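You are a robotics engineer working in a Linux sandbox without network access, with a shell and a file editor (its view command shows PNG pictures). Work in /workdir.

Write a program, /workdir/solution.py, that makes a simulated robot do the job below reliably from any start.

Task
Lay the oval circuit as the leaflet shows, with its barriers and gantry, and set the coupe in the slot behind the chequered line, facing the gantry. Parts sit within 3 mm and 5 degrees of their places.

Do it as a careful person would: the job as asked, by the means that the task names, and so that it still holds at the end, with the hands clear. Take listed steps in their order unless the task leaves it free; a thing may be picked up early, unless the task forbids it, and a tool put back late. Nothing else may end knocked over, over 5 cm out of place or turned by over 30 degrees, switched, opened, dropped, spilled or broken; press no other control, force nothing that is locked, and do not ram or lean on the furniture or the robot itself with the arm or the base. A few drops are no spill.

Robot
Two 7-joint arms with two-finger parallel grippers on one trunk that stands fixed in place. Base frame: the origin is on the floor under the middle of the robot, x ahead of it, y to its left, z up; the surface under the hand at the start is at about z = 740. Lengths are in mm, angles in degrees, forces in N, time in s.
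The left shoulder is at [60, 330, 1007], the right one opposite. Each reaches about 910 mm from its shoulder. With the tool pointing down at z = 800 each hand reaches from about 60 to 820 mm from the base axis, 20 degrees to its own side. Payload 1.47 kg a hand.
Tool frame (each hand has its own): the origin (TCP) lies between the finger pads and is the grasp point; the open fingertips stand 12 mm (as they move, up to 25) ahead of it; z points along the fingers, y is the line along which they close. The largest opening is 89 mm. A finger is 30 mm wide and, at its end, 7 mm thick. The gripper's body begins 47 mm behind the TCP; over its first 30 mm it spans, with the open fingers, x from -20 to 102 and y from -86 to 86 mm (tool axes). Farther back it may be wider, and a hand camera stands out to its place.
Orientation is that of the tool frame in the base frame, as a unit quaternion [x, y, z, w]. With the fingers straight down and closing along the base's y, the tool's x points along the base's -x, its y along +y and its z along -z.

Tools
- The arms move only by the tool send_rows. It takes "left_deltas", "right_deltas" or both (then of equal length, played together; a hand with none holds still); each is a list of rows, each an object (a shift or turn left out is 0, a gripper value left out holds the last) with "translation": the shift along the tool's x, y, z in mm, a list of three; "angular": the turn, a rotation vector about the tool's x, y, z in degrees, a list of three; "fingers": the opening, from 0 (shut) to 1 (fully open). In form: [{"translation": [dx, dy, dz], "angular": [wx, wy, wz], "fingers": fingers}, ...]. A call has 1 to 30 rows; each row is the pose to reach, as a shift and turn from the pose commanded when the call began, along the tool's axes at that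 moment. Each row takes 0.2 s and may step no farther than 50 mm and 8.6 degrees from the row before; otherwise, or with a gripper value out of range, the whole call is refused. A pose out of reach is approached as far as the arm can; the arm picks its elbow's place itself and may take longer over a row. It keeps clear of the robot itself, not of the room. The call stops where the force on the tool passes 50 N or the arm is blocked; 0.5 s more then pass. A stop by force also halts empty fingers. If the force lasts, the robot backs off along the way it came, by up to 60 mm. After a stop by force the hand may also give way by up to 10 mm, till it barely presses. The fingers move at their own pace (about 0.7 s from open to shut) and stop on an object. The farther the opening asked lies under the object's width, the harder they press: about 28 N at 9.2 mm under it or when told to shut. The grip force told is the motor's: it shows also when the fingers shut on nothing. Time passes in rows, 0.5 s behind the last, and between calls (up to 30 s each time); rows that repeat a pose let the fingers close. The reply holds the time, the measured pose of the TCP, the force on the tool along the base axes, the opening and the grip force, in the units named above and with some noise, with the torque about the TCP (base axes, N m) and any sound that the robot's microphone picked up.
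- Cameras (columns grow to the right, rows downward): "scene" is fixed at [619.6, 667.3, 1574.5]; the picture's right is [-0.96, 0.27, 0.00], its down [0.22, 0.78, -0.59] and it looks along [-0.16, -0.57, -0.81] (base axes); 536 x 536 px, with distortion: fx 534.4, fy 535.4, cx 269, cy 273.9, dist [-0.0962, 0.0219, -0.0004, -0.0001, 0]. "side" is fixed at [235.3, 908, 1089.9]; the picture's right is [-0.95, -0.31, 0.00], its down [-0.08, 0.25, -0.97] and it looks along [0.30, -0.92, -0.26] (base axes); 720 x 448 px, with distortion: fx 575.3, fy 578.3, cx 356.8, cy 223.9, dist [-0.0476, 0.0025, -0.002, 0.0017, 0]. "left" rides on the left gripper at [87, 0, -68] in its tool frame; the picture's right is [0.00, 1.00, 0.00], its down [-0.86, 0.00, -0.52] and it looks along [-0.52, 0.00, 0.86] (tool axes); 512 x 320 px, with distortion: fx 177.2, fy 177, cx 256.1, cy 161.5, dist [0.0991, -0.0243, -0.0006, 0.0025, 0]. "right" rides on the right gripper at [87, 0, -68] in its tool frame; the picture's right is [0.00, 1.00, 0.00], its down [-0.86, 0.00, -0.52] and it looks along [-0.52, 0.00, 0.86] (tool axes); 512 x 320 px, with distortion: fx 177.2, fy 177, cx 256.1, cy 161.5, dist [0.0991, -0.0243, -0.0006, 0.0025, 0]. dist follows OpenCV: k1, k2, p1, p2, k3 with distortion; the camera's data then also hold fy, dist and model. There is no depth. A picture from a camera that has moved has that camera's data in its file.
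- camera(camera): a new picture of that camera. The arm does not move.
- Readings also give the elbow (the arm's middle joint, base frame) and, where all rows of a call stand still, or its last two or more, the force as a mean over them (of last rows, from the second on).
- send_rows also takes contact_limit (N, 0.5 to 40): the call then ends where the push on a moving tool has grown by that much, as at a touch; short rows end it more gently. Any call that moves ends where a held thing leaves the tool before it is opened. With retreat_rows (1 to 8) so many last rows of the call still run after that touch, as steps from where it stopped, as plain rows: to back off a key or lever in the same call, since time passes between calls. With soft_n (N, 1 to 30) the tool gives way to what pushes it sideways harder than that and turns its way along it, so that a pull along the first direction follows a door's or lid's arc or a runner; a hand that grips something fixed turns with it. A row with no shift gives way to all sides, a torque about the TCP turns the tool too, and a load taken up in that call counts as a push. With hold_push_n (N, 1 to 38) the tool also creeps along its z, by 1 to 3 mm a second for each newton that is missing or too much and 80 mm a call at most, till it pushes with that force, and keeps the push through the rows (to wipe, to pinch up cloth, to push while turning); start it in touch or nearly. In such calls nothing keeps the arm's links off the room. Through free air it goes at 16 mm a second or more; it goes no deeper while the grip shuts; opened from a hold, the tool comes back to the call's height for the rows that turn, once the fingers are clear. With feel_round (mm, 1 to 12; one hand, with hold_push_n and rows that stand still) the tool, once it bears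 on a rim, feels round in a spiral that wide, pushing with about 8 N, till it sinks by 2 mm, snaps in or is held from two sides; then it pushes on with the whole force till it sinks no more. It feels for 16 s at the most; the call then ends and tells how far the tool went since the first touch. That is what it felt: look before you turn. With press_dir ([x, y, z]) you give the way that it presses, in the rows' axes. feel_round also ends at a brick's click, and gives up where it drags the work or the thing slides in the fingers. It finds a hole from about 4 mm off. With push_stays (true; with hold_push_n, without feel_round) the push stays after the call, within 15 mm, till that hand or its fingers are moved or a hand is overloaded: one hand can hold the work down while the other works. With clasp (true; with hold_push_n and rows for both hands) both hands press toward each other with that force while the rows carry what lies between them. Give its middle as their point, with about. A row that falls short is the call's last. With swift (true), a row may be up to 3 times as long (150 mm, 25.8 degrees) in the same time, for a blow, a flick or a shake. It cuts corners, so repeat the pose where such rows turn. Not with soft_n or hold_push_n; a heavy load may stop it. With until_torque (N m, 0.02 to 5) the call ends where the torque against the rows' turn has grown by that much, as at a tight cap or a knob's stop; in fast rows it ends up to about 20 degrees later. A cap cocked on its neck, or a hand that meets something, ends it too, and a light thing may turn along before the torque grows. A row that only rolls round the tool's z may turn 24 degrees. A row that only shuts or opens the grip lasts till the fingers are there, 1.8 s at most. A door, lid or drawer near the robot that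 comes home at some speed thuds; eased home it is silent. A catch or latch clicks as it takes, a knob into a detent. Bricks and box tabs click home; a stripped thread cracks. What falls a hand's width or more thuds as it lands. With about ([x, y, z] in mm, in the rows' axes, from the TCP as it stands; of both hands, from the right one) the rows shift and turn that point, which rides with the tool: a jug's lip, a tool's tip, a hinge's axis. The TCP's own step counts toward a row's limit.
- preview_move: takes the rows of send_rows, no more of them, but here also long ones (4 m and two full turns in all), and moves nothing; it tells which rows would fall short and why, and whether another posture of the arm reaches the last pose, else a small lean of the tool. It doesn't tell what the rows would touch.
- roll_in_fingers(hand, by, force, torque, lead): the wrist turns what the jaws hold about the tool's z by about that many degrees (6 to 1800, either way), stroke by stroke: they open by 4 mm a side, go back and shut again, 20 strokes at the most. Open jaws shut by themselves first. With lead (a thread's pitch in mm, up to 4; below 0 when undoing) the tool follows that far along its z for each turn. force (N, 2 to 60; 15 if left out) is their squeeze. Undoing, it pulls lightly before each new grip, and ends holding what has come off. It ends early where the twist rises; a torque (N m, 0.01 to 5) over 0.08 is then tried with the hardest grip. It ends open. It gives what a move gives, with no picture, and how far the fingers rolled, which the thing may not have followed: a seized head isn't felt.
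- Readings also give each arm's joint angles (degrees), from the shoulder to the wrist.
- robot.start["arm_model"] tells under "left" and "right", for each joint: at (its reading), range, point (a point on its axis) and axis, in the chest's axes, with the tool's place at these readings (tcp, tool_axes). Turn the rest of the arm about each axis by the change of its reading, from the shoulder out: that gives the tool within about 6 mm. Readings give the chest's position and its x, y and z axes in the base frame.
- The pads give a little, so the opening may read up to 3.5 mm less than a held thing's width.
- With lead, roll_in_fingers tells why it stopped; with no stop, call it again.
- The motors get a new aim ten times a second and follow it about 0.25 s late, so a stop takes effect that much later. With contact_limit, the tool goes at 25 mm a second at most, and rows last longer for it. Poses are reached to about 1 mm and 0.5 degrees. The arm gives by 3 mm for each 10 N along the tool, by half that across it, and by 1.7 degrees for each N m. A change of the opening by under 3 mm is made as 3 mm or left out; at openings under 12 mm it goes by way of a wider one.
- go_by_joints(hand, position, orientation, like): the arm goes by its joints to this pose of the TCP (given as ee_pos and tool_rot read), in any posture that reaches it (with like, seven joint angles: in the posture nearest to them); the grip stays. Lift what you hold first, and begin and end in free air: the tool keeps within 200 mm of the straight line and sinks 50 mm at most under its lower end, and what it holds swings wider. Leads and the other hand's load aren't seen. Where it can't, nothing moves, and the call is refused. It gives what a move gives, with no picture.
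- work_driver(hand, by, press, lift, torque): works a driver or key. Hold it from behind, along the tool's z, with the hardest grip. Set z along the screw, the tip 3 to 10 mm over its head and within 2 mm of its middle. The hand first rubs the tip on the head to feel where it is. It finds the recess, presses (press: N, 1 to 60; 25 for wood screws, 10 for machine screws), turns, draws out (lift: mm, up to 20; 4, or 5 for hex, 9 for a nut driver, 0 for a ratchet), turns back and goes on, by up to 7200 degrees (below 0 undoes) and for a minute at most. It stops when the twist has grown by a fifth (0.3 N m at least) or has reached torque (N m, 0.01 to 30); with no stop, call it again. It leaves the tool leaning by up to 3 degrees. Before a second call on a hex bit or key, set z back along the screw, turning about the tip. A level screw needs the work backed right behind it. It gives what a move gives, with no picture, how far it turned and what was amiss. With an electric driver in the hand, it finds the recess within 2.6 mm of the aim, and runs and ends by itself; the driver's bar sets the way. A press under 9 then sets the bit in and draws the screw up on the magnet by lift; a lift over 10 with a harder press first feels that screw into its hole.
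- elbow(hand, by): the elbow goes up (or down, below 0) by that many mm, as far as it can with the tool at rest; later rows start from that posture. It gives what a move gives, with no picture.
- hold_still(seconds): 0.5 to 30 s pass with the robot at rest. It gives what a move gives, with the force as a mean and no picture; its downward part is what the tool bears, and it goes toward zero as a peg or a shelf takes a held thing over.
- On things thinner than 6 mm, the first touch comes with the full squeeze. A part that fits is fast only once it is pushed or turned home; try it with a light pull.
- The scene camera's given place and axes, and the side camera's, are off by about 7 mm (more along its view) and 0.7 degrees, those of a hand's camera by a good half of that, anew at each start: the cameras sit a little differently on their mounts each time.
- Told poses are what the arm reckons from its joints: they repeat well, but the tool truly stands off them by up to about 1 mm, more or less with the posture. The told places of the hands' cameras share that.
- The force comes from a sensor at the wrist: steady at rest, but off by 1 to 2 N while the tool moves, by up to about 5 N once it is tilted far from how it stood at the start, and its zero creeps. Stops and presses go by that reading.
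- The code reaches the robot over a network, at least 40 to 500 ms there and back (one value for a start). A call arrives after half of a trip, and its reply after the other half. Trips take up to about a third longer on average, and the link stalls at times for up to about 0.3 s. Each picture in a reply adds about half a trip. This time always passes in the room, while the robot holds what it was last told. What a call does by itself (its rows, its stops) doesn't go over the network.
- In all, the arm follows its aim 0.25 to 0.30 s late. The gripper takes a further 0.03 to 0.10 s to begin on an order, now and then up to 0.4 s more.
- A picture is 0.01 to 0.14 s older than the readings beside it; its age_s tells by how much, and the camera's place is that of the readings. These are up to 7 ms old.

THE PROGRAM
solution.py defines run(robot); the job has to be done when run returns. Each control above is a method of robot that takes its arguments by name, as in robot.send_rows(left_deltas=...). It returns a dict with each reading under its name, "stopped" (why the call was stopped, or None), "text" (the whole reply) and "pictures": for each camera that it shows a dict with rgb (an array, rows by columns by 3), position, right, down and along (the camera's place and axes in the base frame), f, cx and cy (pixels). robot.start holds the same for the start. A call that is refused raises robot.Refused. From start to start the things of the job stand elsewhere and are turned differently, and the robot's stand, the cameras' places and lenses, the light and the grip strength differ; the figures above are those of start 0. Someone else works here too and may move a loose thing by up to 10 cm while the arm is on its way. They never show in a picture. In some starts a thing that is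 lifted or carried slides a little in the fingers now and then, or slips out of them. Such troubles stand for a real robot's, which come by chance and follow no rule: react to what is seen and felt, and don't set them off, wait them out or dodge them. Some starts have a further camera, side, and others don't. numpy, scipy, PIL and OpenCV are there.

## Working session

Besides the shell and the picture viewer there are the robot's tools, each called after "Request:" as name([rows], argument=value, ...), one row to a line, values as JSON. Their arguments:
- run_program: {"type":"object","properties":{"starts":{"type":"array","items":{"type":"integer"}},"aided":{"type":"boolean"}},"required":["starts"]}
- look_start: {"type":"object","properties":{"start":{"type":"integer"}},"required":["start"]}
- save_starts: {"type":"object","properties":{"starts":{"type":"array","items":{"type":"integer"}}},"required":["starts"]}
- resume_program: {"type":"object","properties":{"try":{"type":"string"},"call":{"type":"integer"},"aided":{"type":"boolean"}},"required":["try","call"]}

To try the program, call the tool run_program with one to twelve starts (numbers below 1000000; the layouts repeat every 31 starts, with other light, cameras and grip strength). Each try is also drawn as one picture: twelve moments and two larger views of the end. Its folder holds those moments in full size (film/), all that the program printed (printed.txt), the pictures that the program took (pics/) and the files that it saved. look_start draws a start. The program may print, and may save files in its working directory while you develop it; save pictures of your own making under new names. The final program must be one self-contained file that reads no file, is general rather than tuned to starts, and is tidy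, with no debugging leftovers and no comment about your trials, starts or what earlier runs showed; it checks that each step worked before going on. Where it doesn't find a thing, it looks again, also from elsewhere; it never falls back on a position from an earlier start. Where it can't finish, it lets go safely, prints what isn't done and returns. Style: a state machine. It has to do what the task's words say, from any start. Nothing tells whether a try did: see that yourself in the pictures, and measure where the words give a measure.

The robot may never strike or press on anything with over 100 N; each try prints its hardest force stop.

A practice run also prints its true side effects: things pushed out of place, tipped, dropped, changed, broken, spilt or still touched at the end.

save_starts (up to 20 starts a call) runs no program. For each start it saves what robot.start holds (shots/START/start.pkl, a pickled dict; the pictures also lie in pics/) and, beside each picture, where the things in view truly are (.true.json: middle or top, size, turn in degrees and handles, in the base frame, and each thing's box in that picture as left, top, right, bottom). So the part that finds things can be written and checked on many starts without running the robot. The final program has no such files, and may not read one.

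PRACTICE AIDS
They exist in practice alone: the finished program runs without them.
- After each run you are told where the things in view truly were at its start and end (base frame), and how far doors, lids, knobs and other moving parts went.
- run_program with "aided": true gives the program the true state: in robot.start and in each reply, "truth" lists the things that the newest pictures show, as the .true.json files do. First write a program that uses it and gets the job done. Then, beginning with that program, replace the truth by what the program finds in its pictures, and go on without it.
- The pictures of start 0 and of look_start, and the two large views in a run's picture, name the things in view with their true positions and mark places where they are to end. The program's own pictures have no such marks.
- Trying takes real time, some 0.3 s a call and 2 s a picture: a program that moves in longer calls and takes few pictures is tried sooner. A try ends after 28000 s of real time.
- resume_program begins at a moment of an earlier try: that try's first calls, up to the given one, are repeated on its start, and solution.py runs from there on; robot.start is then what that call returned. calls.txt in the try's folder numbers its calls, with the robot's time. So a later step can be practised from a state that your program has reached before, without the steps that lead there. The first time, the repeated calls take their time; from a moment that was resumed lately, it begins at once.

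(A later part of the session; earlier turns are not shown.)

Request:
run_program(starts=[212,222,223,224,225,226], aided=true)

```text
start 212: the program ran to its end; ended at 690 s after 420 calls; force stops 0; side effects: none; picture: runs/026_start212/film.png
truly, at the start (base frame, mm): curved track piece middle [445.0, 6.0, 755.0], turned 78.0 degrees; crash barrier middle [731.0, -65.0, 754.0], turned -90.0 degrees; curved track piece middle [485.0, 244.0, 755.0], turned -2.0 degrees; crash barrier middle [730.0, 315.0, 754.0], turned -90.0 degrees; curved track piece middle [511.0, -303.0, 755.0], turned 95.0 degrees; crash barrier middle [731.0, -210.0, 754.0], turned -90.0 degrees; curved track piece middle [505.0, 395.0, 755.0], turned 57.0 degrees; crash barrier middle [730.0, 460.0, 754.0], turned -90.0 degrees; short track piece middle [660.0, 296.0, 751.0], turned -73.0 degrees; short track piece middle [553.0, 55.0, 751.0], turned 93.0 degrees; start gantry middle [675.0, 411.0, 774.0], turned -177.0 degrees; racing coupe middle [651.0, -221.0, 759.0], turned 89.0 degrees; circuit work board middle [590.0, 125.0, 745.0], turned -90.0 degrees; terminal track middle [682.0, 125.0, 758.0], turned -90.0 degrees
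truly, at the end (base frame, mm): curved track piece middle [634.0, 8.0, 755.0], turned 45.0 degrees; crash barrier middle [505.0, 266.0, 764.0], turned -135.0 degrees; curved track piece middle [633.0, 244.0, 755.0], turned 136.0 degrees; crash barrier middle [655.0, 265.0, 764.0], turned 135.0 degrees; curved track piece middle [527.0, 6.0, 755.0], turned -45.0 degrees; crash barrier middle [656.0, -15.0, 764.0], turned 45.0 degrees; curved track piece middle [525.0, 243.0, 755.0], turned -135.0 degrees; crash barrier middle [505.0, -15.0, 764.0], turned -45.0 degrees; short track piece middle [495.0, 93.0, 751.0], turned 90.0 degrees; short track piece middle [494.0, 158.0, 751.0], turned 90.0 degrees; start gantry middle [666.0, 79.0, 784.0], turned -90.0 degrees; racing coupe middle [666.0, 137.0, 764.0], turned -89.0 degrees
The circuit is laid and the coupe is in its slot.

start 222: the program ran to its end; ended at 730 s after 421 calls; force stops 0; side effects: none; picture: runs/026_start222/film.png
truly, at the start (base frame, mm): curved track piece middle [340.0, -315.0, 755.0], turned 86.0 degrees; crash barrier middle [631.0, -115.0, 754.0], turned -90.0 degrees; curved track piece middle [342.0, 482.0, 755.0], turned -83.0 degrees; crash barrier middle [630.0, 265.0, 754.0], turned -90.0 degrees; curved track piece middle [448.0, -347.0, 755.0], turned -104.0 degrees; crash barrier middle [631.0, -260.0, 754.0], turned -90.0 degrees; curved track piece middle [502.0, 490.0, 755.0], turned -91.0 degrees; crash barrier middle [634.0, 457.0, 754.0], turned 71.0 degrees; short track piece middle [518.0, 213.0, 751.0], turned -159.0 degrees; short track piece middle [559.0, -123.0, 751.0], turned -173.0 degrees; start gantry middle [565.0, 440.0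, 774.0], turned 0.0 degrees; racing coupe middle [565.0, -291.0, 759.0], turned -90.0 degrees; circuit work board middle [490.0, 75.0, 745.0], turned -90.0 degrees; terminal track middle [582.0, 75.0, 758.0], turned -90.0 degrees; circuit leaflet middle [784.0, 125.0, 873.0], turned -86.0 degrees
truly, at the end (base frame, mm): curved track piece middle [534.0, -42.0, 755.0], turned 45.0 degrees; crash barrier middle [555.0, -64.0, 764.0], turned 45.0 degrees; curved track piece middle [425.0, 193.0, 755.0], turned -136.0 degrees; crash barrier middle [555.0, 216.0, 764.0], turned 136.0 degrees; curved track piece middle [427.0, -44.0, 755.0], turned -44.0 degrees; crash barrier middle [405.0, -65.0, 764.0], turned -44.0 degrees; curved track piece middle [533.0, 195.0, 755.0], turned 136.0 degrees; crash barrier middle [405.0, 216.0, 764.0], turned -135.0 degrees; short track piece middle [393.0, 109.0, 751.0], turned 90.0 degrees; short track piece middle [393.0, 43.0, 751.0], turned -89.0 degrees; start gantry middle [565.0, 30.0, 784.0], turned -90.0 degrees; racing coupe middle [565.0, 88.0, 764.0], turned -90.0 degrees
A curve slipped out of the fingers.
A barrier slipped out of the fingers.
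The circuit is laid and the coupe is in its slot.

start 223: the program ran to its end; ended at 727 s after 403 calls; force stops 0; side effects: none; picture: runs/026_start223/film.png
truly, at the start (base frame, mm): curved track piece middle [429.0, -206.0, 755.0], turned 176.0 degrees; crash barrier middle [631.0, -215.0, 754.0], turned -90.0 degrees; curved track piece middle [373.0, 266.0, 755.0], turned 85.0 degrees; crash barrier middle [630.0, 165.0, 754.0], turned -90.0 degrees; curved track piece middle [435.0, -384.0, 755.0], turned -2.0 degrees; crash barrier middle [628.0, -389.0, 754.0], turned 68.0 degrees; curved track piece middle [543.0, 186.0, 755.0], turned -79.0 degrees; crash barrier middle [630.0, 310.0, 754.0], turned -90.0 degrees; short track piece middle [371.0, 126.0, 751.0], turned -8.0 degrees; short track piece middle [400.0, -67.0, 751.0], turned 99.0 degrees; start gantry middle [565.0, 340.0, 774.0], turned 0.0 degrees; racing coupe middle [565.0, -391.0, 759.0], turned -90.0 degrees; circuit work board middle [490.0, -25.0, 745.0], turned -90.0 degrees; terminal track middle [582.0, -25.0, 758.0], turned -90.0 degrees
truly, at the end (base frame, mm): curved track piece middle [534.0, -142.0, 755.0], turned 45.0 degrees; crash barrier middle [405.0, -165.0, 764.0], turned -45.0 degrees; curved track piece middle [426.0, 93.0, 755.0], turned -135.0 degrees; crash barrier middle [555.0, 116.0, 764.0], turned 135.0 degrees; curved track piece middle [427.0, -144.0, 755.0], turned -45.0 degrees; crash barrier middle [555.0, -165.0, 764.0], turned 44.0 degrees; curved track piece middle [533.0, 95.0, 755.0], turned 135.0 degrees; crash barrier middle [405.0, 116.0, 764.0], turned -135.0 degrees; short track piece middle [395.0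, -57.0, 751.0], turned -91.0 degrees; short track piece middle [395.0, 8.0, 751.0], turned -89.0 degrees; start gantry middle [566.0, -71.0, 784.0], turned -90.0 degrees; racing coupe middle [566.0, -13.0, 764.0], turned -90.0 degrees; circuit work board middle [490.0, -25.0, 745.0], turned -90.0 degrees
The circuit is laid and the coupe is in its slot.

start 224: the program ran to its end; ended at 855 s after 530 calls; force stops 0; side effects: none; picture: runs/026_start224/film.png
truly, at the start (base frame, mm): curved track piece middle [445.0, -356.0, 755.0], turned -115.0 degrees; crash barrier middle [667.0, -72.0, 754.0], turned -59.0 degrees; curved track piece middle [417.0, 440.0, 755.0], turned 88.0 degrees; crash barrier middle [680.0, 265.0, 754.0], turned -90.0 degrees; curved track piece middle [481.0, -26.0, 755.0], turned 106.0 degrees; crash barrier middle [681.0, -260.0, 754.0], turned -90.0 degrees; curved track piece middle [482.0, 182.0, 755.0], turned 117.0 degrees; crash barrier middle [689.0, 465.0, 754.0], turned -158.0 degrees; short track piece middle [545.0, 402.0, 751.0], turned -159.0 degrees; short track piece middle [585.0, -174.0, 751.0], turned -178.0 degrees; start gantry middle [615.0, 440.0, 774.0], turned 0.0 degrees; racing coupe middle [615.0, -291.0, 759.0], turned -90.0 degrees; circuit work board middle [540.0, 75.0, 745.0], turned -90.0 degrees; terminal track middle [632.0, 75.0, 758.0], turned -90.0 degrees
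truly, at the end (base frame, mm): curved track piece middle [477.0, -43.0, 755.0], turned -45.0 degrees; crash barrier middle [606.0, -63.0, 764.0], turned 45.0 degrees; curved track piece middle [476.0, 193.0, 755.0], turned -136.0 degrees; crash barrier middle [605.0, 215.0, 764.0], turned 135.0 degrees; curved track piece middle [584.0, -41.0, 755.0], turned 45.0 degrees; crash barrier middle [455.0, -64.0, 764.0], turned -45.0 degrees; curved track piece middle [583.0, 194.0, 755.0], turned 136.0 degrees; crash barrier middle [455.0, 216.0, 764.0], turned -135.0 degrees; short track piece middle [443.0, 109.0, 751.0], turned -91.0 degrees; short track piece middle [443.0, 43.0, 751.0], turned -89.0 degrees; start gantry middle [616.0, 30.0, 784.0], turned -90.0 degrees; racing coupe middle [616.0, 88.0, 764.0], turned -90.0 degrees
A curve slipped out of the fingers.
A curve slipped out of the fingers.
A short straight slipped out of the fingers.
Setback with a gantry: it did not go in
A gantry slid in the fingers; it is set down and gripped anew.
The circuit is laid and the coupe is in its slot.

start 225: the program ran to its end; ended at 834 s after 434 calls; force stops 0; side effects: none; picture: runs/026_start225/film.png
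truly, at the start (base frame, mm): curved track piece middle [475.0, -241.0, 755.0], turned -90.0 degrees; crash barrier middle [731.0, -115.0, 754.0], turned -90.0 degrees; curved track piece middle [445.0, 314.0, 755.0], turned 102.0 degrees; crash barrier middle [730.0, 265.0, 754.0], turned -90.0 degrees; curved track piece middle [571.0, -241.0, 755.0], turned -90.0 degrees; crash barrier middle [751.0, -301.0, 753.0], turned -37.0 degrees; curved track piece middle [571.0, 389.0, 755.0], turned -90.0 degrees; crash barrier middle [730.0, 410.0, 754.0], turned -90.0 degrees; short track piece middle [529.0, 143.0, 751.0], turned 176.0 degrees; short track piece middle [484.0, -44.0, 751.0], turned 50.0 degrees; start gantry middle [665.0, 440.0, 774.0], turned 0.0 degrees; racing coupe middle [665.0, -291.0, 759.0], turned -90.0 degrees; circuit work board middle [590.0, 75.0, 745.0], turned -90.0 degrees; terminal track middle [682.0, 75.0, 758.0], turned -90.0 degrees
truly, at the end (base frame, mm): curved track piece middle [528.0, -43.0, 755.0], turned -45.0 degrees; crash barrier middle [655.0, -64.0, 764.0], turned 45.0 degrees; curved track piece middle [633.0, 194.0, 755.0], turned 135.0 degrees; crash barrier middle [655.0, 215.0, 764.0], turned 135.0 degrees; curved track piece middle [634.0, -42.0, 755.0], turned 45.0 degrees; crash barrier middle [504.0, 215.0, 764.0], turned -135.0 degrees; curved track piece middle [525.0, 192.0, 755.0], turned -135.0 degrees; crash barrier middle [506.0, -65.0, 764.0], turned -45.0 degrees; short track piece middle [494.0, 108.0, 751.0], turned -90.0 degrees; short track piece middle [495.0, 43.0, 751.0], turned 90.0 degrees; start gantry middle [666.0, 30.0, 784.0], turned -90.0 degrees; racing coupe middle [665.0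, 88.0, 764.0], turned -89.0 degrees
A short straight slipped out of the fingers.
The circuit is laid and the coupe is in its slot.

start 226: the program ran to its end; ended at 3014 s after 1876 calls; force stops 0; side effects: none; picture: runs/026_start226/film.png
truly, at the start (base frame, mm): curved track piece middle [444.0, -122.0, 755.0], turned -66.0 degrees; crash barrier middle [708.0, -79.0, 754.0], turned 134.0 degrees; curved track piece middle [450.0, 445.0, 755.0], turned 93.0 degrees; crash barrier middle [731.0, 265.0, 754.0], turned -90.0 degrees; curved track piece middle [571.0, -241.0, 755.0], turned -90.0 degrees; crash barrier middle [731.0, -260.0, 754.0], turned -90.0 degrees; curved track piece middle [582.0, 484.0, 755.0], turned 97.0 degrees; crash barrier middle [731.0, 410.0, 754.0], turned -90.0 degrees; short track piece middle [521.0, 27.0, 751.0], turned 117.0 degrees; short track piece middle [665.0, -180.0, 751.0], turned -90.0 degrees; start gantry middle [679.0, 375.0, 774.0], turned 79.0 degrees; racing coupe middle [665.0, -291.0, 759.0], turned -90.0 degrees; circuit work board middle [590.0, 75.0, 745.0], turned -90.0 degrees; terminal track middle [682.0, 75.0, 758.0], turned -90.0 degrees
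truly, at the end (base frame, mm): curved track piece middle [636.0, -44.0, 755.0], turned 46.0 degrees; crash barrier middle [657.0, -66.0, 764.0], turned 46.0 degrees; curved track piece middle [526.0, 193.0, 755.0], turned -135.0 degrees; crash barrier middle [508.0, -66.0, 764.0], turned -45.0 degrees; curved track piece middle [530.0, -45.0, 755.0], turned -45.0 degrees; crash barrier middle [671.0, -75.0, 755.0], turned 47.0 degrees; curved track piece middle [633.0, 194.0, 755.0], turned 135.0 degrees; crash barrier middle [655.0, 215.0, 764.0], turned 135.0 degrees; short track piece middle [497.0, 41.0, 751.0], turned 91.0 degrees; short track piece middle [496.0, 107.0, 751.0], turned -89.0 degrees; start gantry middle [666.0, 28.0, 784.0], turned 91.0 degrees; racing coupe middle [665.0, 88.0, 764.0], turned -89.0 degrees
A barrier slid in the fingers; it is set down and gripped anew.
Not found: barrier
Setback with a barrier: it did not go in
Setback with a barrier: it could not be carried there
Setback with a barrier: it did not go in
Setback with a barrier: it could not be carried there
Setback with a barrier: it did not go in
Setback with a barrier: it could not be carried there
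Setback with a barrier: it did not go in
Setback with a barrier: it could not be carried there
Setback with a barrier: it could not be carried there
Not found: barrier
Setback with a barrier: it did not go in
Setback with a barrier: it did not go in
Setback with a barrier: it could not be carried there
Setback with a barrier: it did not go in
Setback with a barrier: it could not be carried there
Setback with a barrier: it did not go in
Setback with a barrier: it could not be carried there
Not done: far right barrier, near left barrier
```

```bash
cd /workdir; grep -n -E "^==|LOSE|SETBACK|search|found|FAKE|ends" runs/026_start226/trace.txt | cut -c1-200 | sed -n 1,75p
```

```text
3:    found terminal track [75.1 0.17 0.02 -90.1 0.00 0.01]
4:    found curve [-28.8 -315.1 -0.01 -89.9 -0.00 0.00]
5:    found curve [-154.9 -199.9 0.00 -65.5 -0.00 -0.00]
6:    found curve [-129.8 370.3 -0.04 93.3 0.01 0.00]
7:    found curve [2.19 409.3 -0.00 96.7 -0.01 -0.00]
8:    found short straight [-69.0 -48.0 -0.00 117.3 -0.00 0.00]
9:    found short straight [74.9 -255.1 0.00 90.1 0.00 -0.00]
10:    found coupe [75.4 -366.2 4.94 -90.4 -0.26 0.67]
11:    found gantry [89.3 300.3 0.00 78.9 -0.00 0.00]
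12:    found barrier [132.5 190.2 -0.00 -90.1 0.00 -0.00]
13:    found barrier [132.7 -334.9 0.00 -90.0 -0.00 0.00]
14:    found barrier [133.2 335.5 0.00 -90.0 -0.00 0.00]
15:    found barrier [123.6 -148.5 -0.00 134.5 -0.00 0.00]
17:== 18 approach right barrier at [123.6 -148.5 -0.00 134.5 -0.00 0.00] -> [0.00 -25.0 -90.0] lean 10 open 21
29:== 35 approach right curve at [-154.9 -199.9 0.00 -65.5 -0.00 -0.00] -> far right curve lean 0 open 76
50:== 57 approach left curve at [2.19 409.3 -0.00 96.7 -0.01 -0.00] -> far left curve lean 0 open 76
70:== 82 approach right short straight at [-69.0 -48.0 -0.00 117.3 -0.00 0.00] -> [-100.0 -225.0 0.00] lean 0 open 74
83:== 100 approach right curve at [-28.8 -315.1 -0.01 -89.9 -0.00 0.00] -> near right curve lean 0 open 76
104:== 122 approach left curve at [-129.8 370.3 -0.04 93.3 0.01 0.00] -> near left curve lean 0 open 76
124:== 148 approach right short straight at [-99.5 -224.4 -0.00 -0.03 -0.00 -0.00] -> right short straight lean 0 open 74
144:== 173 approach right short straight at [74.9 -255.1 0.00 90.1 0.00 -0.00] -> left short straight lean 0 open 74
171:== 201 approach right barrier at [0.59 -24.2 -0.00 -90.4 0.00 0.00] -> far right barrier lean 0 open 21
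186:== 218 approach right barrier at [73.3 -133.2 4.09 45.8 8.49 24.5] -> far right barrier lean 25 open 21
189:    LOSE barrier [73.3 -133.2 4.09 45.8 8.49 24.5]
192:    search barrier 1 2 9s
200:    search barrier 1 10 35s
205:    search barrier 1 22 38s
207:== 269 approach right barrier at [132.7 -334.9 0.00 -90.0 -0.00 0.00] -> far right barrier lean 0 open 21
240:    SETBACK it did not go in
244:    SETBACK it could not be carried there
261:== 388 approach right barrier at [100.9 -175.6 -0.00 44.2 -0.00 -0.00] -> far right barrier lean 10 open 21
295:    SETBACK it did not go in
299:    SETBACK it could not be carried there
316:== 509 approach right barrier at [100.5 -175.5 0.00 45.6 0.00 -0.00] -> far right barrier lean 10 open 21
349:    SETBACK it did not go in
353:    SETBACK it could not be carried there
371:== 630 approach right barrier at [99.8 -174.1 -0.00 45.5 0.00 -0.00] -> far right barrier lean 0 open 21
404:    SETBACK it did not go in
408:    SETBACK it could not be carried there
425:== 743 approach right barrier at [100.3 -174.5 0.00 45.5 0.00 0.00] -> far right barrier lean 10 open 21
452:    SETBACK it could not be carried there
470:== 823 approach right barrier at [102.0 -173.6 -0.00 44.9 0.00 -0.00] -> far right barrier lean 10 open 21
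501:== 885 approach right barrier at [74.3 -142.2 0.00 53.0 0.00 -0.00] -> far right barrier lean 0 open 21
503:    LOSE barrier [74.3 -142.2 0.00 53.0 0.00 -0.00]
506:    search barrier 1 2 9s
512:    search barrier 1 10 17s [126.5 338.0 10.0 -89.1 0.00 0.00]
514:== 911 approach left barrier at [132.5 190.2 -0.00 -90.1 0.00 -0.00] -> far right barrier lean 10 open 21
518:    LOSE barrier [126.5 338.0 10.0 -89.1 0.00 0.00]
526:    search barrier 1 2 11s
533:    search barrier 1 10 28s
538:    search barrier 1 22 33s [74.1 -137.4 22.4 46.7 9.07 21.6]
540:== 959 approach right barrier at [74.1 -137.4 22.4 46.7 9.07 21.6] -> far right barrier lean 10 open 21
542:    LOSE barrier [74.1 -137.4 22.4 46.7 9.07 21.6]
545:    search barrier 1 2 12s
551:    search barrier 1 10 30s [90.0 -131.8 18.3 -131.9 -12.3 129.5]
553:== 983 approach right barrier at [90.0 -131.8 18.3 -131.9 -12.3 129.5] -> [-50.0 -225.0 180.0] lean 105 open 28
555:    LOSE barrier [90.0 -131.8 18.3 -131.9 -12.3 129.5]
558:    search barrier 1 2 7s
565:    search barrier 1 10 28s [69.5 -136.5 26.9 47.2 14.6 37.1]
567:== 1007 approach right barrier at [69.5 -136.5 26.9 47.2 14.6 37.1] -> far right barrier lean 20 open 21
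569:    LOSE barrier [69.5 -136.5 26.9 47.2 14.6 37.1]
572:    search barrier 1 2 11s [84.9 -136.3 33.3 -132.1 -22.6 125.0]
574:== 1014 approach left barrier at [84.9 -136.3 33.3 -132.1 -22.6 125.0] -> [0.00 0.00 -90.0] lean 90 open 28
576:    LOSE barrier [84.9 -136.3 33.3 -132.1 -22.6 125.0]
579:    search barrier 1 2 9s [84.8 -136.2 34.5 -131.9 -25.8 120.6]
581:== 1022 approach left barrier at [84.8 -136.2 34.5 -131.9 -25.8 120.6] -> [0.00 0.00 -90.0] lean 90 open 28
583:    LOSE barrier [84.8 -136.2 34.5 -131.9 -25.8 120.6]
586:    search barrier 1 2 8s
593:    search barrier 1 10 15s [126.6 337.8 10.0 -89.0 0.00 0.00]
595:== 1047 approach left barrier at [132.5 190.2 -0.00 -90.1 0.00 -0.00] -> far right barrier lean 10 open 21
599:    LOSE barrier [126.6 337.8 10.0 -89.0 0.00 0.00]
607:    search barrier 1 2 11s
613:    search barrier 1 10 25s
618:    search barrier 1 22 29s [73.9 -136.8 21.7 46.8 9.26 24.3]
620:== 1095 approach right barrier at [73.9 -136.8 21.7 46.8 9.26 24.3] -> far right barrier lean 20 open 21
```

View /workdir/runs/026_start226/film.png

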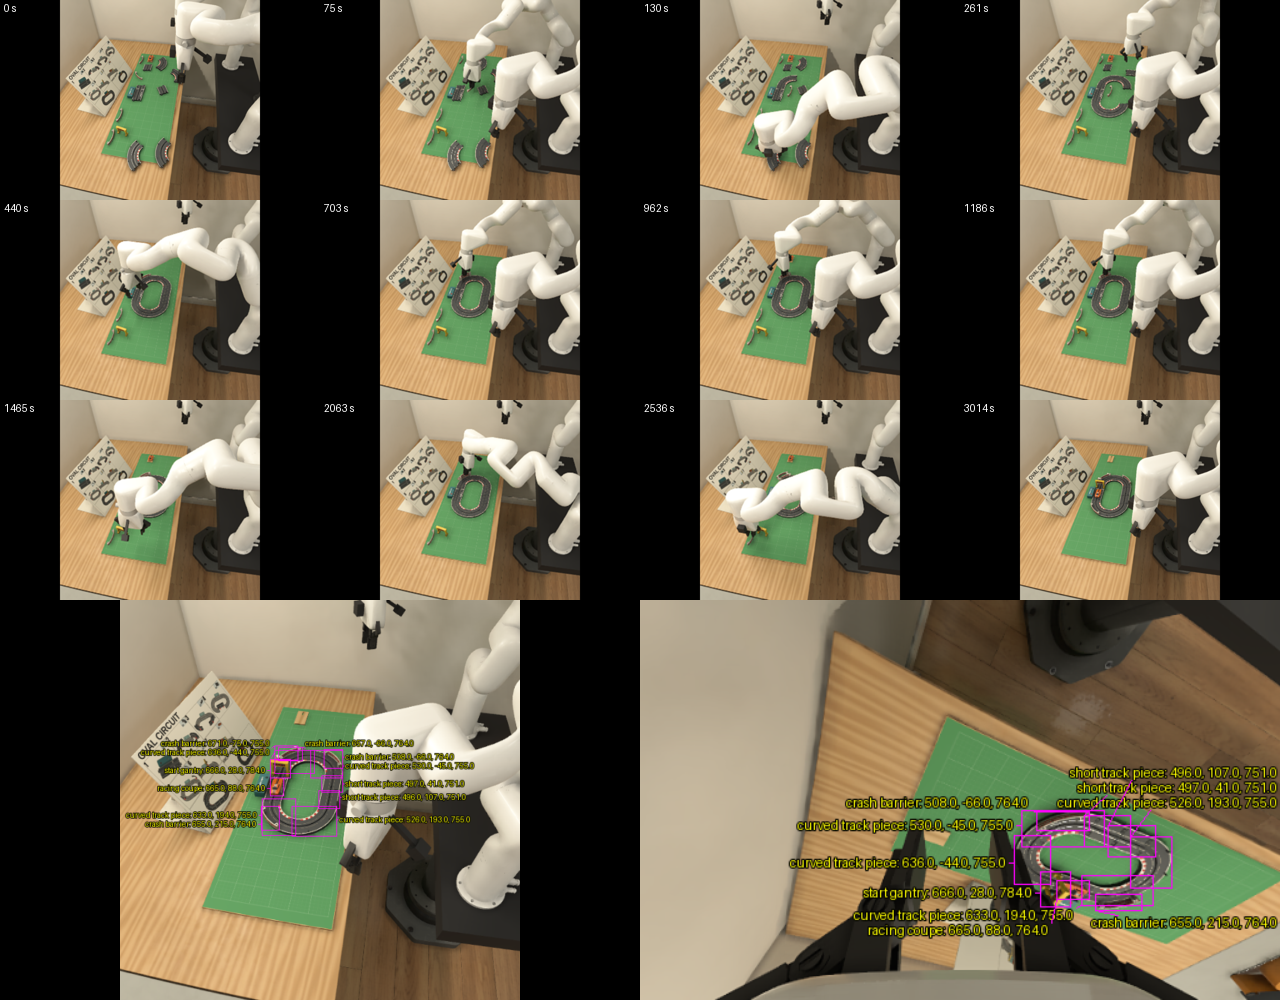

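```bash
cd /workdir; sed -n 171,262p runs/026_start226/trace.txt | cut -c1-170; python tt.py 026_start226 201 226 barrier | cut -c1-260
```

```text
== 201 approach right barrier at [0.59 -24.2 -0.00 -90.4 0.00 0.00] -> far right barrier lean 0 open 21
    refresh barrier 0.87 [0.08 0.09 0.00 0.00 0.00 0.16]
    examine barrier 0.87 1370 [0.56 -24.2 -0.00 -90.2 -0.00 0.00] [0.04 -0.03 -0.00 -0.00 -0.00 0.17]
205 grasp
    hold 3.70 0.90 628 [0.12 0.00 0.05 0.00 0.03 0.00] [0.01 -0.07 0.00 -0.00 0.00 0.55]
209 carry
    path 46 36.00
    load 0.68 781 [-5.75 -0.09 2.12 -0.80 7.60 1.26] px 4.03
    host far right curve 0.83 6364 [0.17 -0.06 0.05] [0.23 0.12 0.10]
212 divert
212 set_down
213 release
215 check
    examine barrier 0.93 157 [73.3 -133.2 4.09 45.8 8.49 24.5] [16.0 5.84 4.09 24.5 8.26 -2.26]
218 choose
== 218 approach right barrier at [73.3 -133.2 4.09 45.8 8.49 24.5] -> far right barrier lean 25 open 21
    refresh barrier 0.68 [-0.84 3.64 0.00 0.00 0.00 8.46]
    examine barrier 0.45 1813 [79.3 -140.3 9.86 49.6 2.63 -13.3] [-1.70 -6.13 8.92 -38.1 -5.57 4.38]
    LOSE barrier [73.3 -133.2 4.09 45.8 8.49 24.5]
222 choose
222 look_for_missing
    search barrier 1 2 9s
    refresh coupe 0.57 [0.11 -0.14 0.00 0.00 -0.00 -0.03]
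    refresh coupe 0.64 [0.01 0.32 -0.00 -0.00 0.00 -0.43]
    refresh barrier 0.87 [0.19 0.17 0.00 0.00 -0.00 -0.07]
    refresh barrier 0.85 [-0.03 0.23 0.00 -0.00 -0.00 -0.12]
    refresh gantry 0.87 [0.25 -0.15 -0.00 -0.00 0.00 -0.10]
    refresh barrier 0.93 [0.06 0.16 0.00 0.00 -0.00 0.04]
    refresh barrier 0.96 [-0.10 0.79 -0.00 0.00 0.00 0.06]
    search barrier 1 10 35s
    refresh barrier 0.90 [-0.22 0.36 0.00 0.00 -0.00 -0.05]
    refresh gantry 0.86 [-0.04 -0.05 0.00 -0.00 0.00 0.09]
    refresh barrier 0.86 [0.16 -0.28 0.00 0.00 -0.00 -0.29]
    refresh coupe 0.63 [-0.21 0.31 -0.00 -0.00 0.00 -0.17]
    search barrier 1 22 38s
269 choose
== 269 approach right barrier at [132.7 -334.9 0.00 -90.0 -0.00 0.00] -> far right barrier lean 0 open 21
    refresh barrier 0.85 [-0.04 0.84 0.00 0.00 -0.00 0.12]
    examine barrier 0.85 1339 [133.3 -334.7 -0.00 -89.9 -0.00 0.00] [-0.20 0.62 -0.00 -0.00 -0.00 0.07]
273 grasp
    hold 3.70 0.91 638 [-0.25 0.00 -0.27 -0.00 -0.11 -0.00] [-0.24 -0.09 0.00 0.00 0.00 0.19]
277 carry
    path 46 37.56
    load 0.77 740 [-3.61 -0.27 2.84 -0.73 3.85 0.72] px 1.44
    host far right curve 0.76 6432 [0.50 -0.13 0.16] [0.73 -0.01 0.26]
280 enter
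    load 0.79 705 [-2.51 -0.25 1.89 -0.27 2.71 0.26] px 1.02
    host far right curve 0.79 6971 [-0.11 -0.06 -0.08] [0.62 -0.06 0.18]
    peck [0.00 0.00] [-0.07 0.20 8.23] [0.03 0.50 8.23] True 1.60
    peck [-0.25 -0.50] [0.69 0.25 8.04] [0.49 0.15 8.14] True 1.40
    peck [-0.75 0.00] [-0.15 0.41 8.04] [-0.27 0.36 8.13] True 1.80
    peck [0.00 -1.00] [0.41 -0.60 7.83] [0.16 -0.72 7.93] True 1.80
    peck [-1.25 -0.50] [-0.77 -0.34 8.03] [-0.90 -0.18 8.13] True 1.20
    peck [1.25 -0.25] [2.58 0.49 7.73] [2.48 0.69 7.83] True 1.60
    peck [0.50 1.25] [4.84 0.83 7.83] [5.25 0.35 8.03] True 1.90
    peck [-0.75 1.00] [-0.62 1.17 8.03] [-0.97 1.14 8.13] True 1.80
318 retry
319 enter
    load 0.72 752 [-4.24 -0.19 3.54 -0.29 4.91 0.86] px 1.68
    host far right curve 0.77 7488 [0.18 -0.07 0.08] [0.80 -0.13 0.26]
    peck [0.00 0.00] [1.15 0.61 7.76] [0.93 0.36 8.06] True 2.00
    peck [-0.25 -0.25] [0.41 0.04 7.65] [0.31 -0.06 7.75] True 2.10
    peck [-0.50 0.50] [0.97 0.56 7.85] [0.71 0.44 7.95] True 1.20
    peck [-0.50 -0.50] [-0.40 -0.81 7.45] [-0.30 -0.81 7.65] True 1.80
    peck [-0.50 0.75] [1.00 0.75 7.85] [0.60 0.75 7.95] True 1.60
    peck [0.75 -1.00] [1.59 -0.91 7.85] [1.49 -1.61 7.85] True 1.90
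    peck [-1.00 0.25] [-1.10 0.85 7.85] [-1.32 1.21 7.95] True 1.70
    peck [-1.25 0.00] [-0.41 0.11 7.75] [-0.47 -0.01 7.95] True 1.40
361 retry
    SETBACK it did not go in
362 divert
362 carry
    path 7 39.51
    SETBACK it could not be carried there
363 divert
363 carry
    path 5 27.51
364 set_down
366 release
368 check
    examine barrier 0.83 1251 [100.9 -175.6 -0.00 44.2 -0.00 -0.00] [0.21 -0.20 -0.00 -0.00 -0.00 -0.46]
371 review
    refresh coupe 0.58 [0.04 -0.10 0.00 0.00 -0.00 0.04]
    refresh barrier 0.85 [-0.27 0.15 -0.00 0.00 0.00 0.24]
    refresh coupe 0.64 [-0.12 0.37 -0.00 -0.00 0.00 -0.37]
    refresh barrier 0.90 [0.02 0.21 0.00 0.00 0.00 0.34]
    refresh barrier 0.86 [0.09 0.13 0.00 -0.00 -0.00 -0.10]
    refresh gantry 0.87 [0.21 -0.22 -0.00 -0.00 0.00 0.03]
    refresh barrier 0.92 [-0.01 0.14 0.00 0.00 -0.00 0.11]
388 choose
== 388 approach right barrier at [100.9 -175.6 -0.00 44.2 -0.00 -0.00] -> far right barrier lean 10 open 21
    refresh coupe 0.79 [-0.01 0.00 0.00 -0.00 0.00 0.54]
201 cam [([8, -25, 8], -90, 0), ([141, 190, 8], -90, 0), ([141, -335, 8], -90, 0), ([141, 335, 8], -90, 0)]
202 go r 0 [  1.9 -24.5 135.2] [-150.   -0.   -0.] o 69.9 g 0.0 F [0.5, -0.3, 0.8]  
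203 cam =
204 se r 12 [  0.9 -23.7  60. ] [-90.  -0.   0.] o 21.6 g 0.0 F [0.1, -0.1, 0.6]  
205 cam =
206 se r 1 [  0.3 -23.7  52.2] [-90.  -0.   0.] o 21.6 g 0.1 F [0.5, 0.0, 0.4]  
207 se r 5 [  0.5 -24.   28.2] [-90.  -0.   0.] o 21.6 g 0.1 F [0.3, -0.1, 0.5]  
208 se r 1 [  0.5 -24.1  28. ] [-90.  -0.   0.] o 3.7 g 25.3 F [-0.1, -0.1, 0.5]  
209 cam =
210 se r 26 [-55.4 -90.7  54.7] [146.  -0.   0.] o 3.7 g 25.1 F [0.2, -0.2, 0.2]  
211 se r 20 [  69.2 -144.7   63.5] [45. -0.  0.] o 3.7 g 25.5 F [0.6, -0.2, 0.1]  
212 cam [([65, -139, 43], 45, 0), ([141, 190, 8], -90, 0), ([141, -335, 8], -90, 0), ([141, 335, 8], -90, 0)]
213 se r 4 [  69.4 -144.6   37.7] [45.  0.  0.] o 3.7 g 25.3 F [0.4, -0.4, 0.9] stopped in row 4 (right hand): the for 
214 se r 1 [  69.4 -144.6   37.6] [45.  0.  0.] o 16.8 g 0.0 F [0.3, 0.0, 0.4]  
215 se r 3 [  68.6 -144.9   70. ] [45.  0.  0.] o 16.8 g 0.0 F [0.3, 0.3, 0.1]  
216 cam [([65, -139, 18], 45, 0), ([141, 190, 8], -90, 0), ([141, -335, 8], -90, 0), ([141, 335, 8], -90, 0)]
217 se r 12 [  69.2 -144.6  135.6] [104.   0.  -0.] o 16.8 g 0.0 F [0.4, 0.1, 0.4]  
218 cam =
219 go r 0 [  77.5 -137.4  135.2] [165.  -0.  -4.] o 16.8 g 0.1 F [0.1, 0.3, 0.3]  
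220 cam =
221 se r 12 [  76.9 -135.6   69.3] [-135.    3.   -2.] o 20.7 g 0.0 F [0.6, 0.3, 0.7]  
222 cam =
223 se r 3 [  76.9 -136.5  134.5] [-135.    3.   -2.] o 20.7 g 0.1 F [0.7, 0.0, -0.1]  
224 go r 0 [  71.5 -129.2  136.2] [50.  0.  0.] o 20.7 g 0.1 F [0.2, 0.3, 0.4]  
225 cam =
226 go r 0 [  71.2 -129.9  134.9] [125.  -0.   0.] o 20.7 g 0.0 F [0.5, 0.0, 0.4]  
```

```bash
cd /workdir; head -30 q2.py q4.py q5.py g8.py g10.py rp.py m4.py 2>/dev/null | cut -c1-220
```

```text
==> q2.py <==
"""debug a recorded search: q2.py run model index"""
from rr import *
core.DEBUG=True
R=Run(sys.argv[1]); s=[s for s in R.searches if sys.argv[2] in s['model']][int(sys.argv[3])]
views=[R.view(x) for x in s['views']]; known=R.parts(s['known']); m=MODELS[s['model']]
area=np.unpackbits(s['area'])[:len(SEARCH_X)*len(SEARCH_Y)].reshape(len(SEARCH_X),-1)>0
f=search(m,s['count'],views,known,area,s['hints'])
b=[t for v in views for t in v.truth if 'board' in t['name']]+[t for t in R.start['truth'] if 'board' in t['name']]; b=b[0]['centre']
c=np.argwhere(area).mean(0); c=np.array([SEARCH_X[0]+2*c[0],SEARCH_Y[0]+2*c[1]])
T=[(np.array(t['centre'])-[b[0],b[1],746],t['yaw'],t['tilt']) for v in views for t in v.truth if sys.argv[2] in t['name']]
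t=min(T,key=lambda t:np.linalg.norm(t[0][:2]-c)); print('truth',t)
ims=[]
for v in sorted(views,key=lambda v:np.linalg.norm(v.pose[:3,3]-t[0]))[:2]:
    ims.append(crop(v,t[0],70,350)); w=copy.copy(v); w.image=np.dstack([hue_map(v,LOOKS[m].hue)*255]*3); ims.append(crop(w,t[0],70,350))
cv2.imwrite('v/q1.png',np.uint8(np.hstack(ims))[...,::-1])

==> q4.py <==
"""re-run recorded searches: python q4.py 014 [model]"""
from rr import *
import core,collections
stat=collections.defaultdict(list)
for d in sorted(glob.glob('runs/%s*'%sys.argv[1])):
    R=Run(d[5:])
    for s in R.searches:
        if len(sys.argv)>2 and sys.argv[2] not in s['model']: continue
        if len(s['views'])>12: continue
        views=[R.view(x) for x in s['views']]; known=R.parts(s['known']); m=MODELS[s['model']]
        area=np.unpackbits(s['area'])[:len(SEARCH_X)*len(SEARCH_Y)].reshape(len(SEARCH_X),-1)>0
        t=time.time(); f=search(m,s['count'],views,known,area,s['hints'])
        for p in f:
            vs=clear_views(p,views,known)
            c=max(share_in_view(p,v,hue_map(v,LOOKS[m].hue)) for v in vs)/max(share_in_view(p,v) for v in vs)
            stat[m.name].append(round(c,2))
            if min([gap_between(p.pose,q)[0] for q in s['found']],default=99)>2: print(d,s['call'],m.name,'NEW',six(p.pose).round(),'col %.2f'%c,'%.0fs'%(time.time()-t))
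        for q in s['found']:
            if min([gap_between(p.pose,q)[0] for p in f],default=99)>2: print(d,s['call'],m.name,'GONE',six(q).round())
for k,v in stat.items(): print(k,len(v),np.sort(v)[:6],np.median(v))

==> q5.py <==
from off import *
s,log=pickle.load(open(f'runs/{sys.argv[1]}/log.pkl','rb'))
L={n:Linkage(s,n) for n in('left','right')}
for i,(n,kw,r) in enumerate(log,1):
    if int(sys.argv[2])<=i<=int(sys.argv[3]) and n!='camera' and isinstance(r,dict):
        a=kw.get('hand') or ('left' if 'left_deltas' in kw else 'right'); j=np.array(r[a+'_joint angles'])
        print(i,n[:2],a[0],np.int32(r[a+'_ee_pos']),'elb',np.int32(r[a+'_elbow']),'wr',np.int32(L[a].forward(j)[1][5]),np.int32(j))
print(L['right'].limits.T)

==> g8.py <==
"""coupe on the track: free fit pitch vs truth tilt"""
from rr import *
PIN=frame(z=1.15,pitch=-3.3)
for d in sorted(sum([glob.glob('runs/%s*'%a) for a in sys.argv[1:]],[])):
    try: R=Run(d[5:])
    except Exception: continue
    for rec in R.records:
        if rec['kind']!='examine' or rec['parts'][rec['part']][0]!='coupe': continue
        parts=R.parts(rec['parts']); p=parts[rec['part']]; others=[q for q in parts if q is not p]
        if abs(p.pose[2,3]-5)<2 or p.toppled: continue
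        views=[R.view(x) for x in rec['views']]
        T=[t for v in views for t in v.truth or [] if 'coupe' in t['name']]
        vs=clear_views(p,views,others)
        lev=10 if p.pose[2,3]>7 else 0
        a=fit(COUPE,levelled(p.pose,lev),vs,FLAT)
        if a.match<0.5: continue
        b=fit(COUPE,a.pose@PIN,vs,FLAT,(1,0),PIN)
        f=fit(COUPE,a.pose,vs,FREE,(1,0))
        print(d[5:].replace('_start','s'),rec['state'][:5],len(vs),'lev',lev,'tilt',T[-1]['tilt'] if T else '?','| flat %.3f pin-flat %+.3f free-flat %+.3f'%(a.match,b.match-a.match,f.match-a.match),'z %.2f pitch %.2f ro

==> g10.py <==
"""right elbow's least distance (mat y) along joint moves, old park vs new"""
from off import *
for d in sorted(sum([glob.glob('runs/%s*'%a) for a in sys.argv[1:]],[])):
    s,log=pickle.load(open(d+'/log.pkl','rb')); L=Linkage(s,'right')
    b=[t for r in [s]+[r for _,_,r in log if isinstance(r,dict)] for t in r.get('truth') or [] if 'board' in t['name']][0]['centre']
    out=[]
    for park in (None,(410,-330,1050),(440,-330,1060)):
        P=None if park is None else L.upright(frame(*park,yaw=25)@DOWN)
        j=np.array(s['right_joint angles']); worst=(999,0); rest=(999,0)
        for i,(n,kw,r) in enumerate(log,1):
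            if not isinstance(r,dict): continue
            if n=='go_by_joints' and kw['hand']=='right':
                k=np.array(kw['like'])
                if P is not None and abs(kw['position'][2]-1050)<3: k=P
                worst=min(worst,(min(L.forward(j+(k-j)*t)[1][3][1] for t in np.linspace(0,1,21))-b[1],i)); j=k
            elif 'right_deltas' in kw:
                j=np.array(r['right_joint angles']); rest=min(rest,(L.forward(j)[1][3][1]-b[1],i))
        out.append('%.0f@%d'%worst)
    print(d[5:],'mat',b[:2],'start elbow %.0f'%(L.forward(np.array(s['right_joint angles']))[1][3][1]-b[1]),np.int32(s['right_joint angles'][:4]),out,'rows %.0f@%d'%rest, np.int32(P))

==> rp.py <==
from off import *
def replay(f,nsurvey=8):
    """all views of a run, located as the program does: list of (call number, view, truth)"""
    R=Replay(f)
    arms=[Arm(R,n) for n in('left','right')]
    mat=find_mat([View(p) for p in R.start['pictures'].values()], NOMINAL_MAT, 240, range(-12, 13, 3))
    for a in arms:a.mat=mat
    views=[];out=[]
    for i,(name,kw,r) in enumerate(R.log):
        if not isinstance(r,dict): continue
        if name=='camera':
            if kw['camera'] not in('left','right'): continue
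            a=arms[kw['camera']=='right']; R.camera=lambda camera:r
            if len(views)<nsurvey:
                v=a.picture()
                if not views:
                    shift=find_mat([v],np.eye(4),45,[0]); v.pose=inverse(shift)@v.pose
                v.doubt=locate_camera(v,(8.0,1.5),(14,8,4,2,1.5,1.5))
                views.append(v); calibrate(arms,views)
            else: v=a.look()
            v.tool=a.pose; v.opening=a.opening; v.truth=r.get('truth')
            out.append((i+1,v))
        else:
            for a in arms:
                if a.name+'_ee_pos' in r: a.note(r)
    for _,v in out: v.arm=v.arm.name
    return arms,out
def cached(run):
    import os
    c=f'runs/{run}/views.pkl'

==> m4.py <==
import sys,pickle,numpy as np,cv2
ims=[]
for spec in sys.argv[2:]:
    run,n=spec.split(':'); s,log=pickle.load(open(f'runs/{run}/log.pkl','rb'))
    n=int(n)
    while log[n-1][0]!='camera': n-=1
    p=list(log[n-1][2]['pictures'].values())[0]['rgb']
    im=cv2.resize(p[60:320,126:386],None,fx=2,fy=2,interpolation=cv2.INTER_CUBIC)
    cv2.putText(im,spec,(5,20),0,0.6,(255,255,0),2); ims.append(im)
cv2.imwrite(sys.argv[1],np.hstack(ims)[...,::-1])
```

```bash
cd /workdir; python tt.py 026_start226 360 368; python m4.py v/a.png 026_start226:209 026_start226:212 026_start226:216 026_start226:222
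```

```text
360 se r 8 [  69.5 -144.    53.9] [45. -1. -0.] o 3.7 g 25.7 F [0.7, 0.3, 1.4] stopped in row 3 (right hand): the for 
361 se r 1 [  70.7 -143.4   53.7] [45. -1. -0.] o 3.7 g 26.1 F [-1.7, -0.5, 9.3]  
362 se r 1 [  71.4 -143.1   53.4] [45. -1. -0.] o 3.7 g 26.0 F [-2.5, -1.2, 12.8]  
363 se r 7 [  97.6 -175.    41.4] [45. -0.  0.] o 3.7 g 25.7 F [0.2, 0.4, 1.4]  
364 se r 5 [  99.1 -175.    51.1] [45.  0. -0.] o 3.7 g 25.2 F [0.5, 0.5, 0.6]  
365 se r 2 [  99.2 -175.3   35.6] [45.  0. -0.] o 3.7 g 25.7 F [0.0, 0.4, 0.6]  
366 se r 7 [  99.9 -175.    28.3] [45. -0. -0.] o 3.7 g 25.0 F [0.1, 0.4, 1.4] stopped in row 7 (right hand): the for 
367 se r 1 [  99.9 -175.    28.3] [45. -0. -0.] o 16.8 g 0.0 F [0.2, 0.3, 0.9]  
368 se r 3 [  99.9 -174.8   60.7] [45.  0. -0.] o 16.8 g 0.1 F [0.2, 0.7, 0.6]  
```

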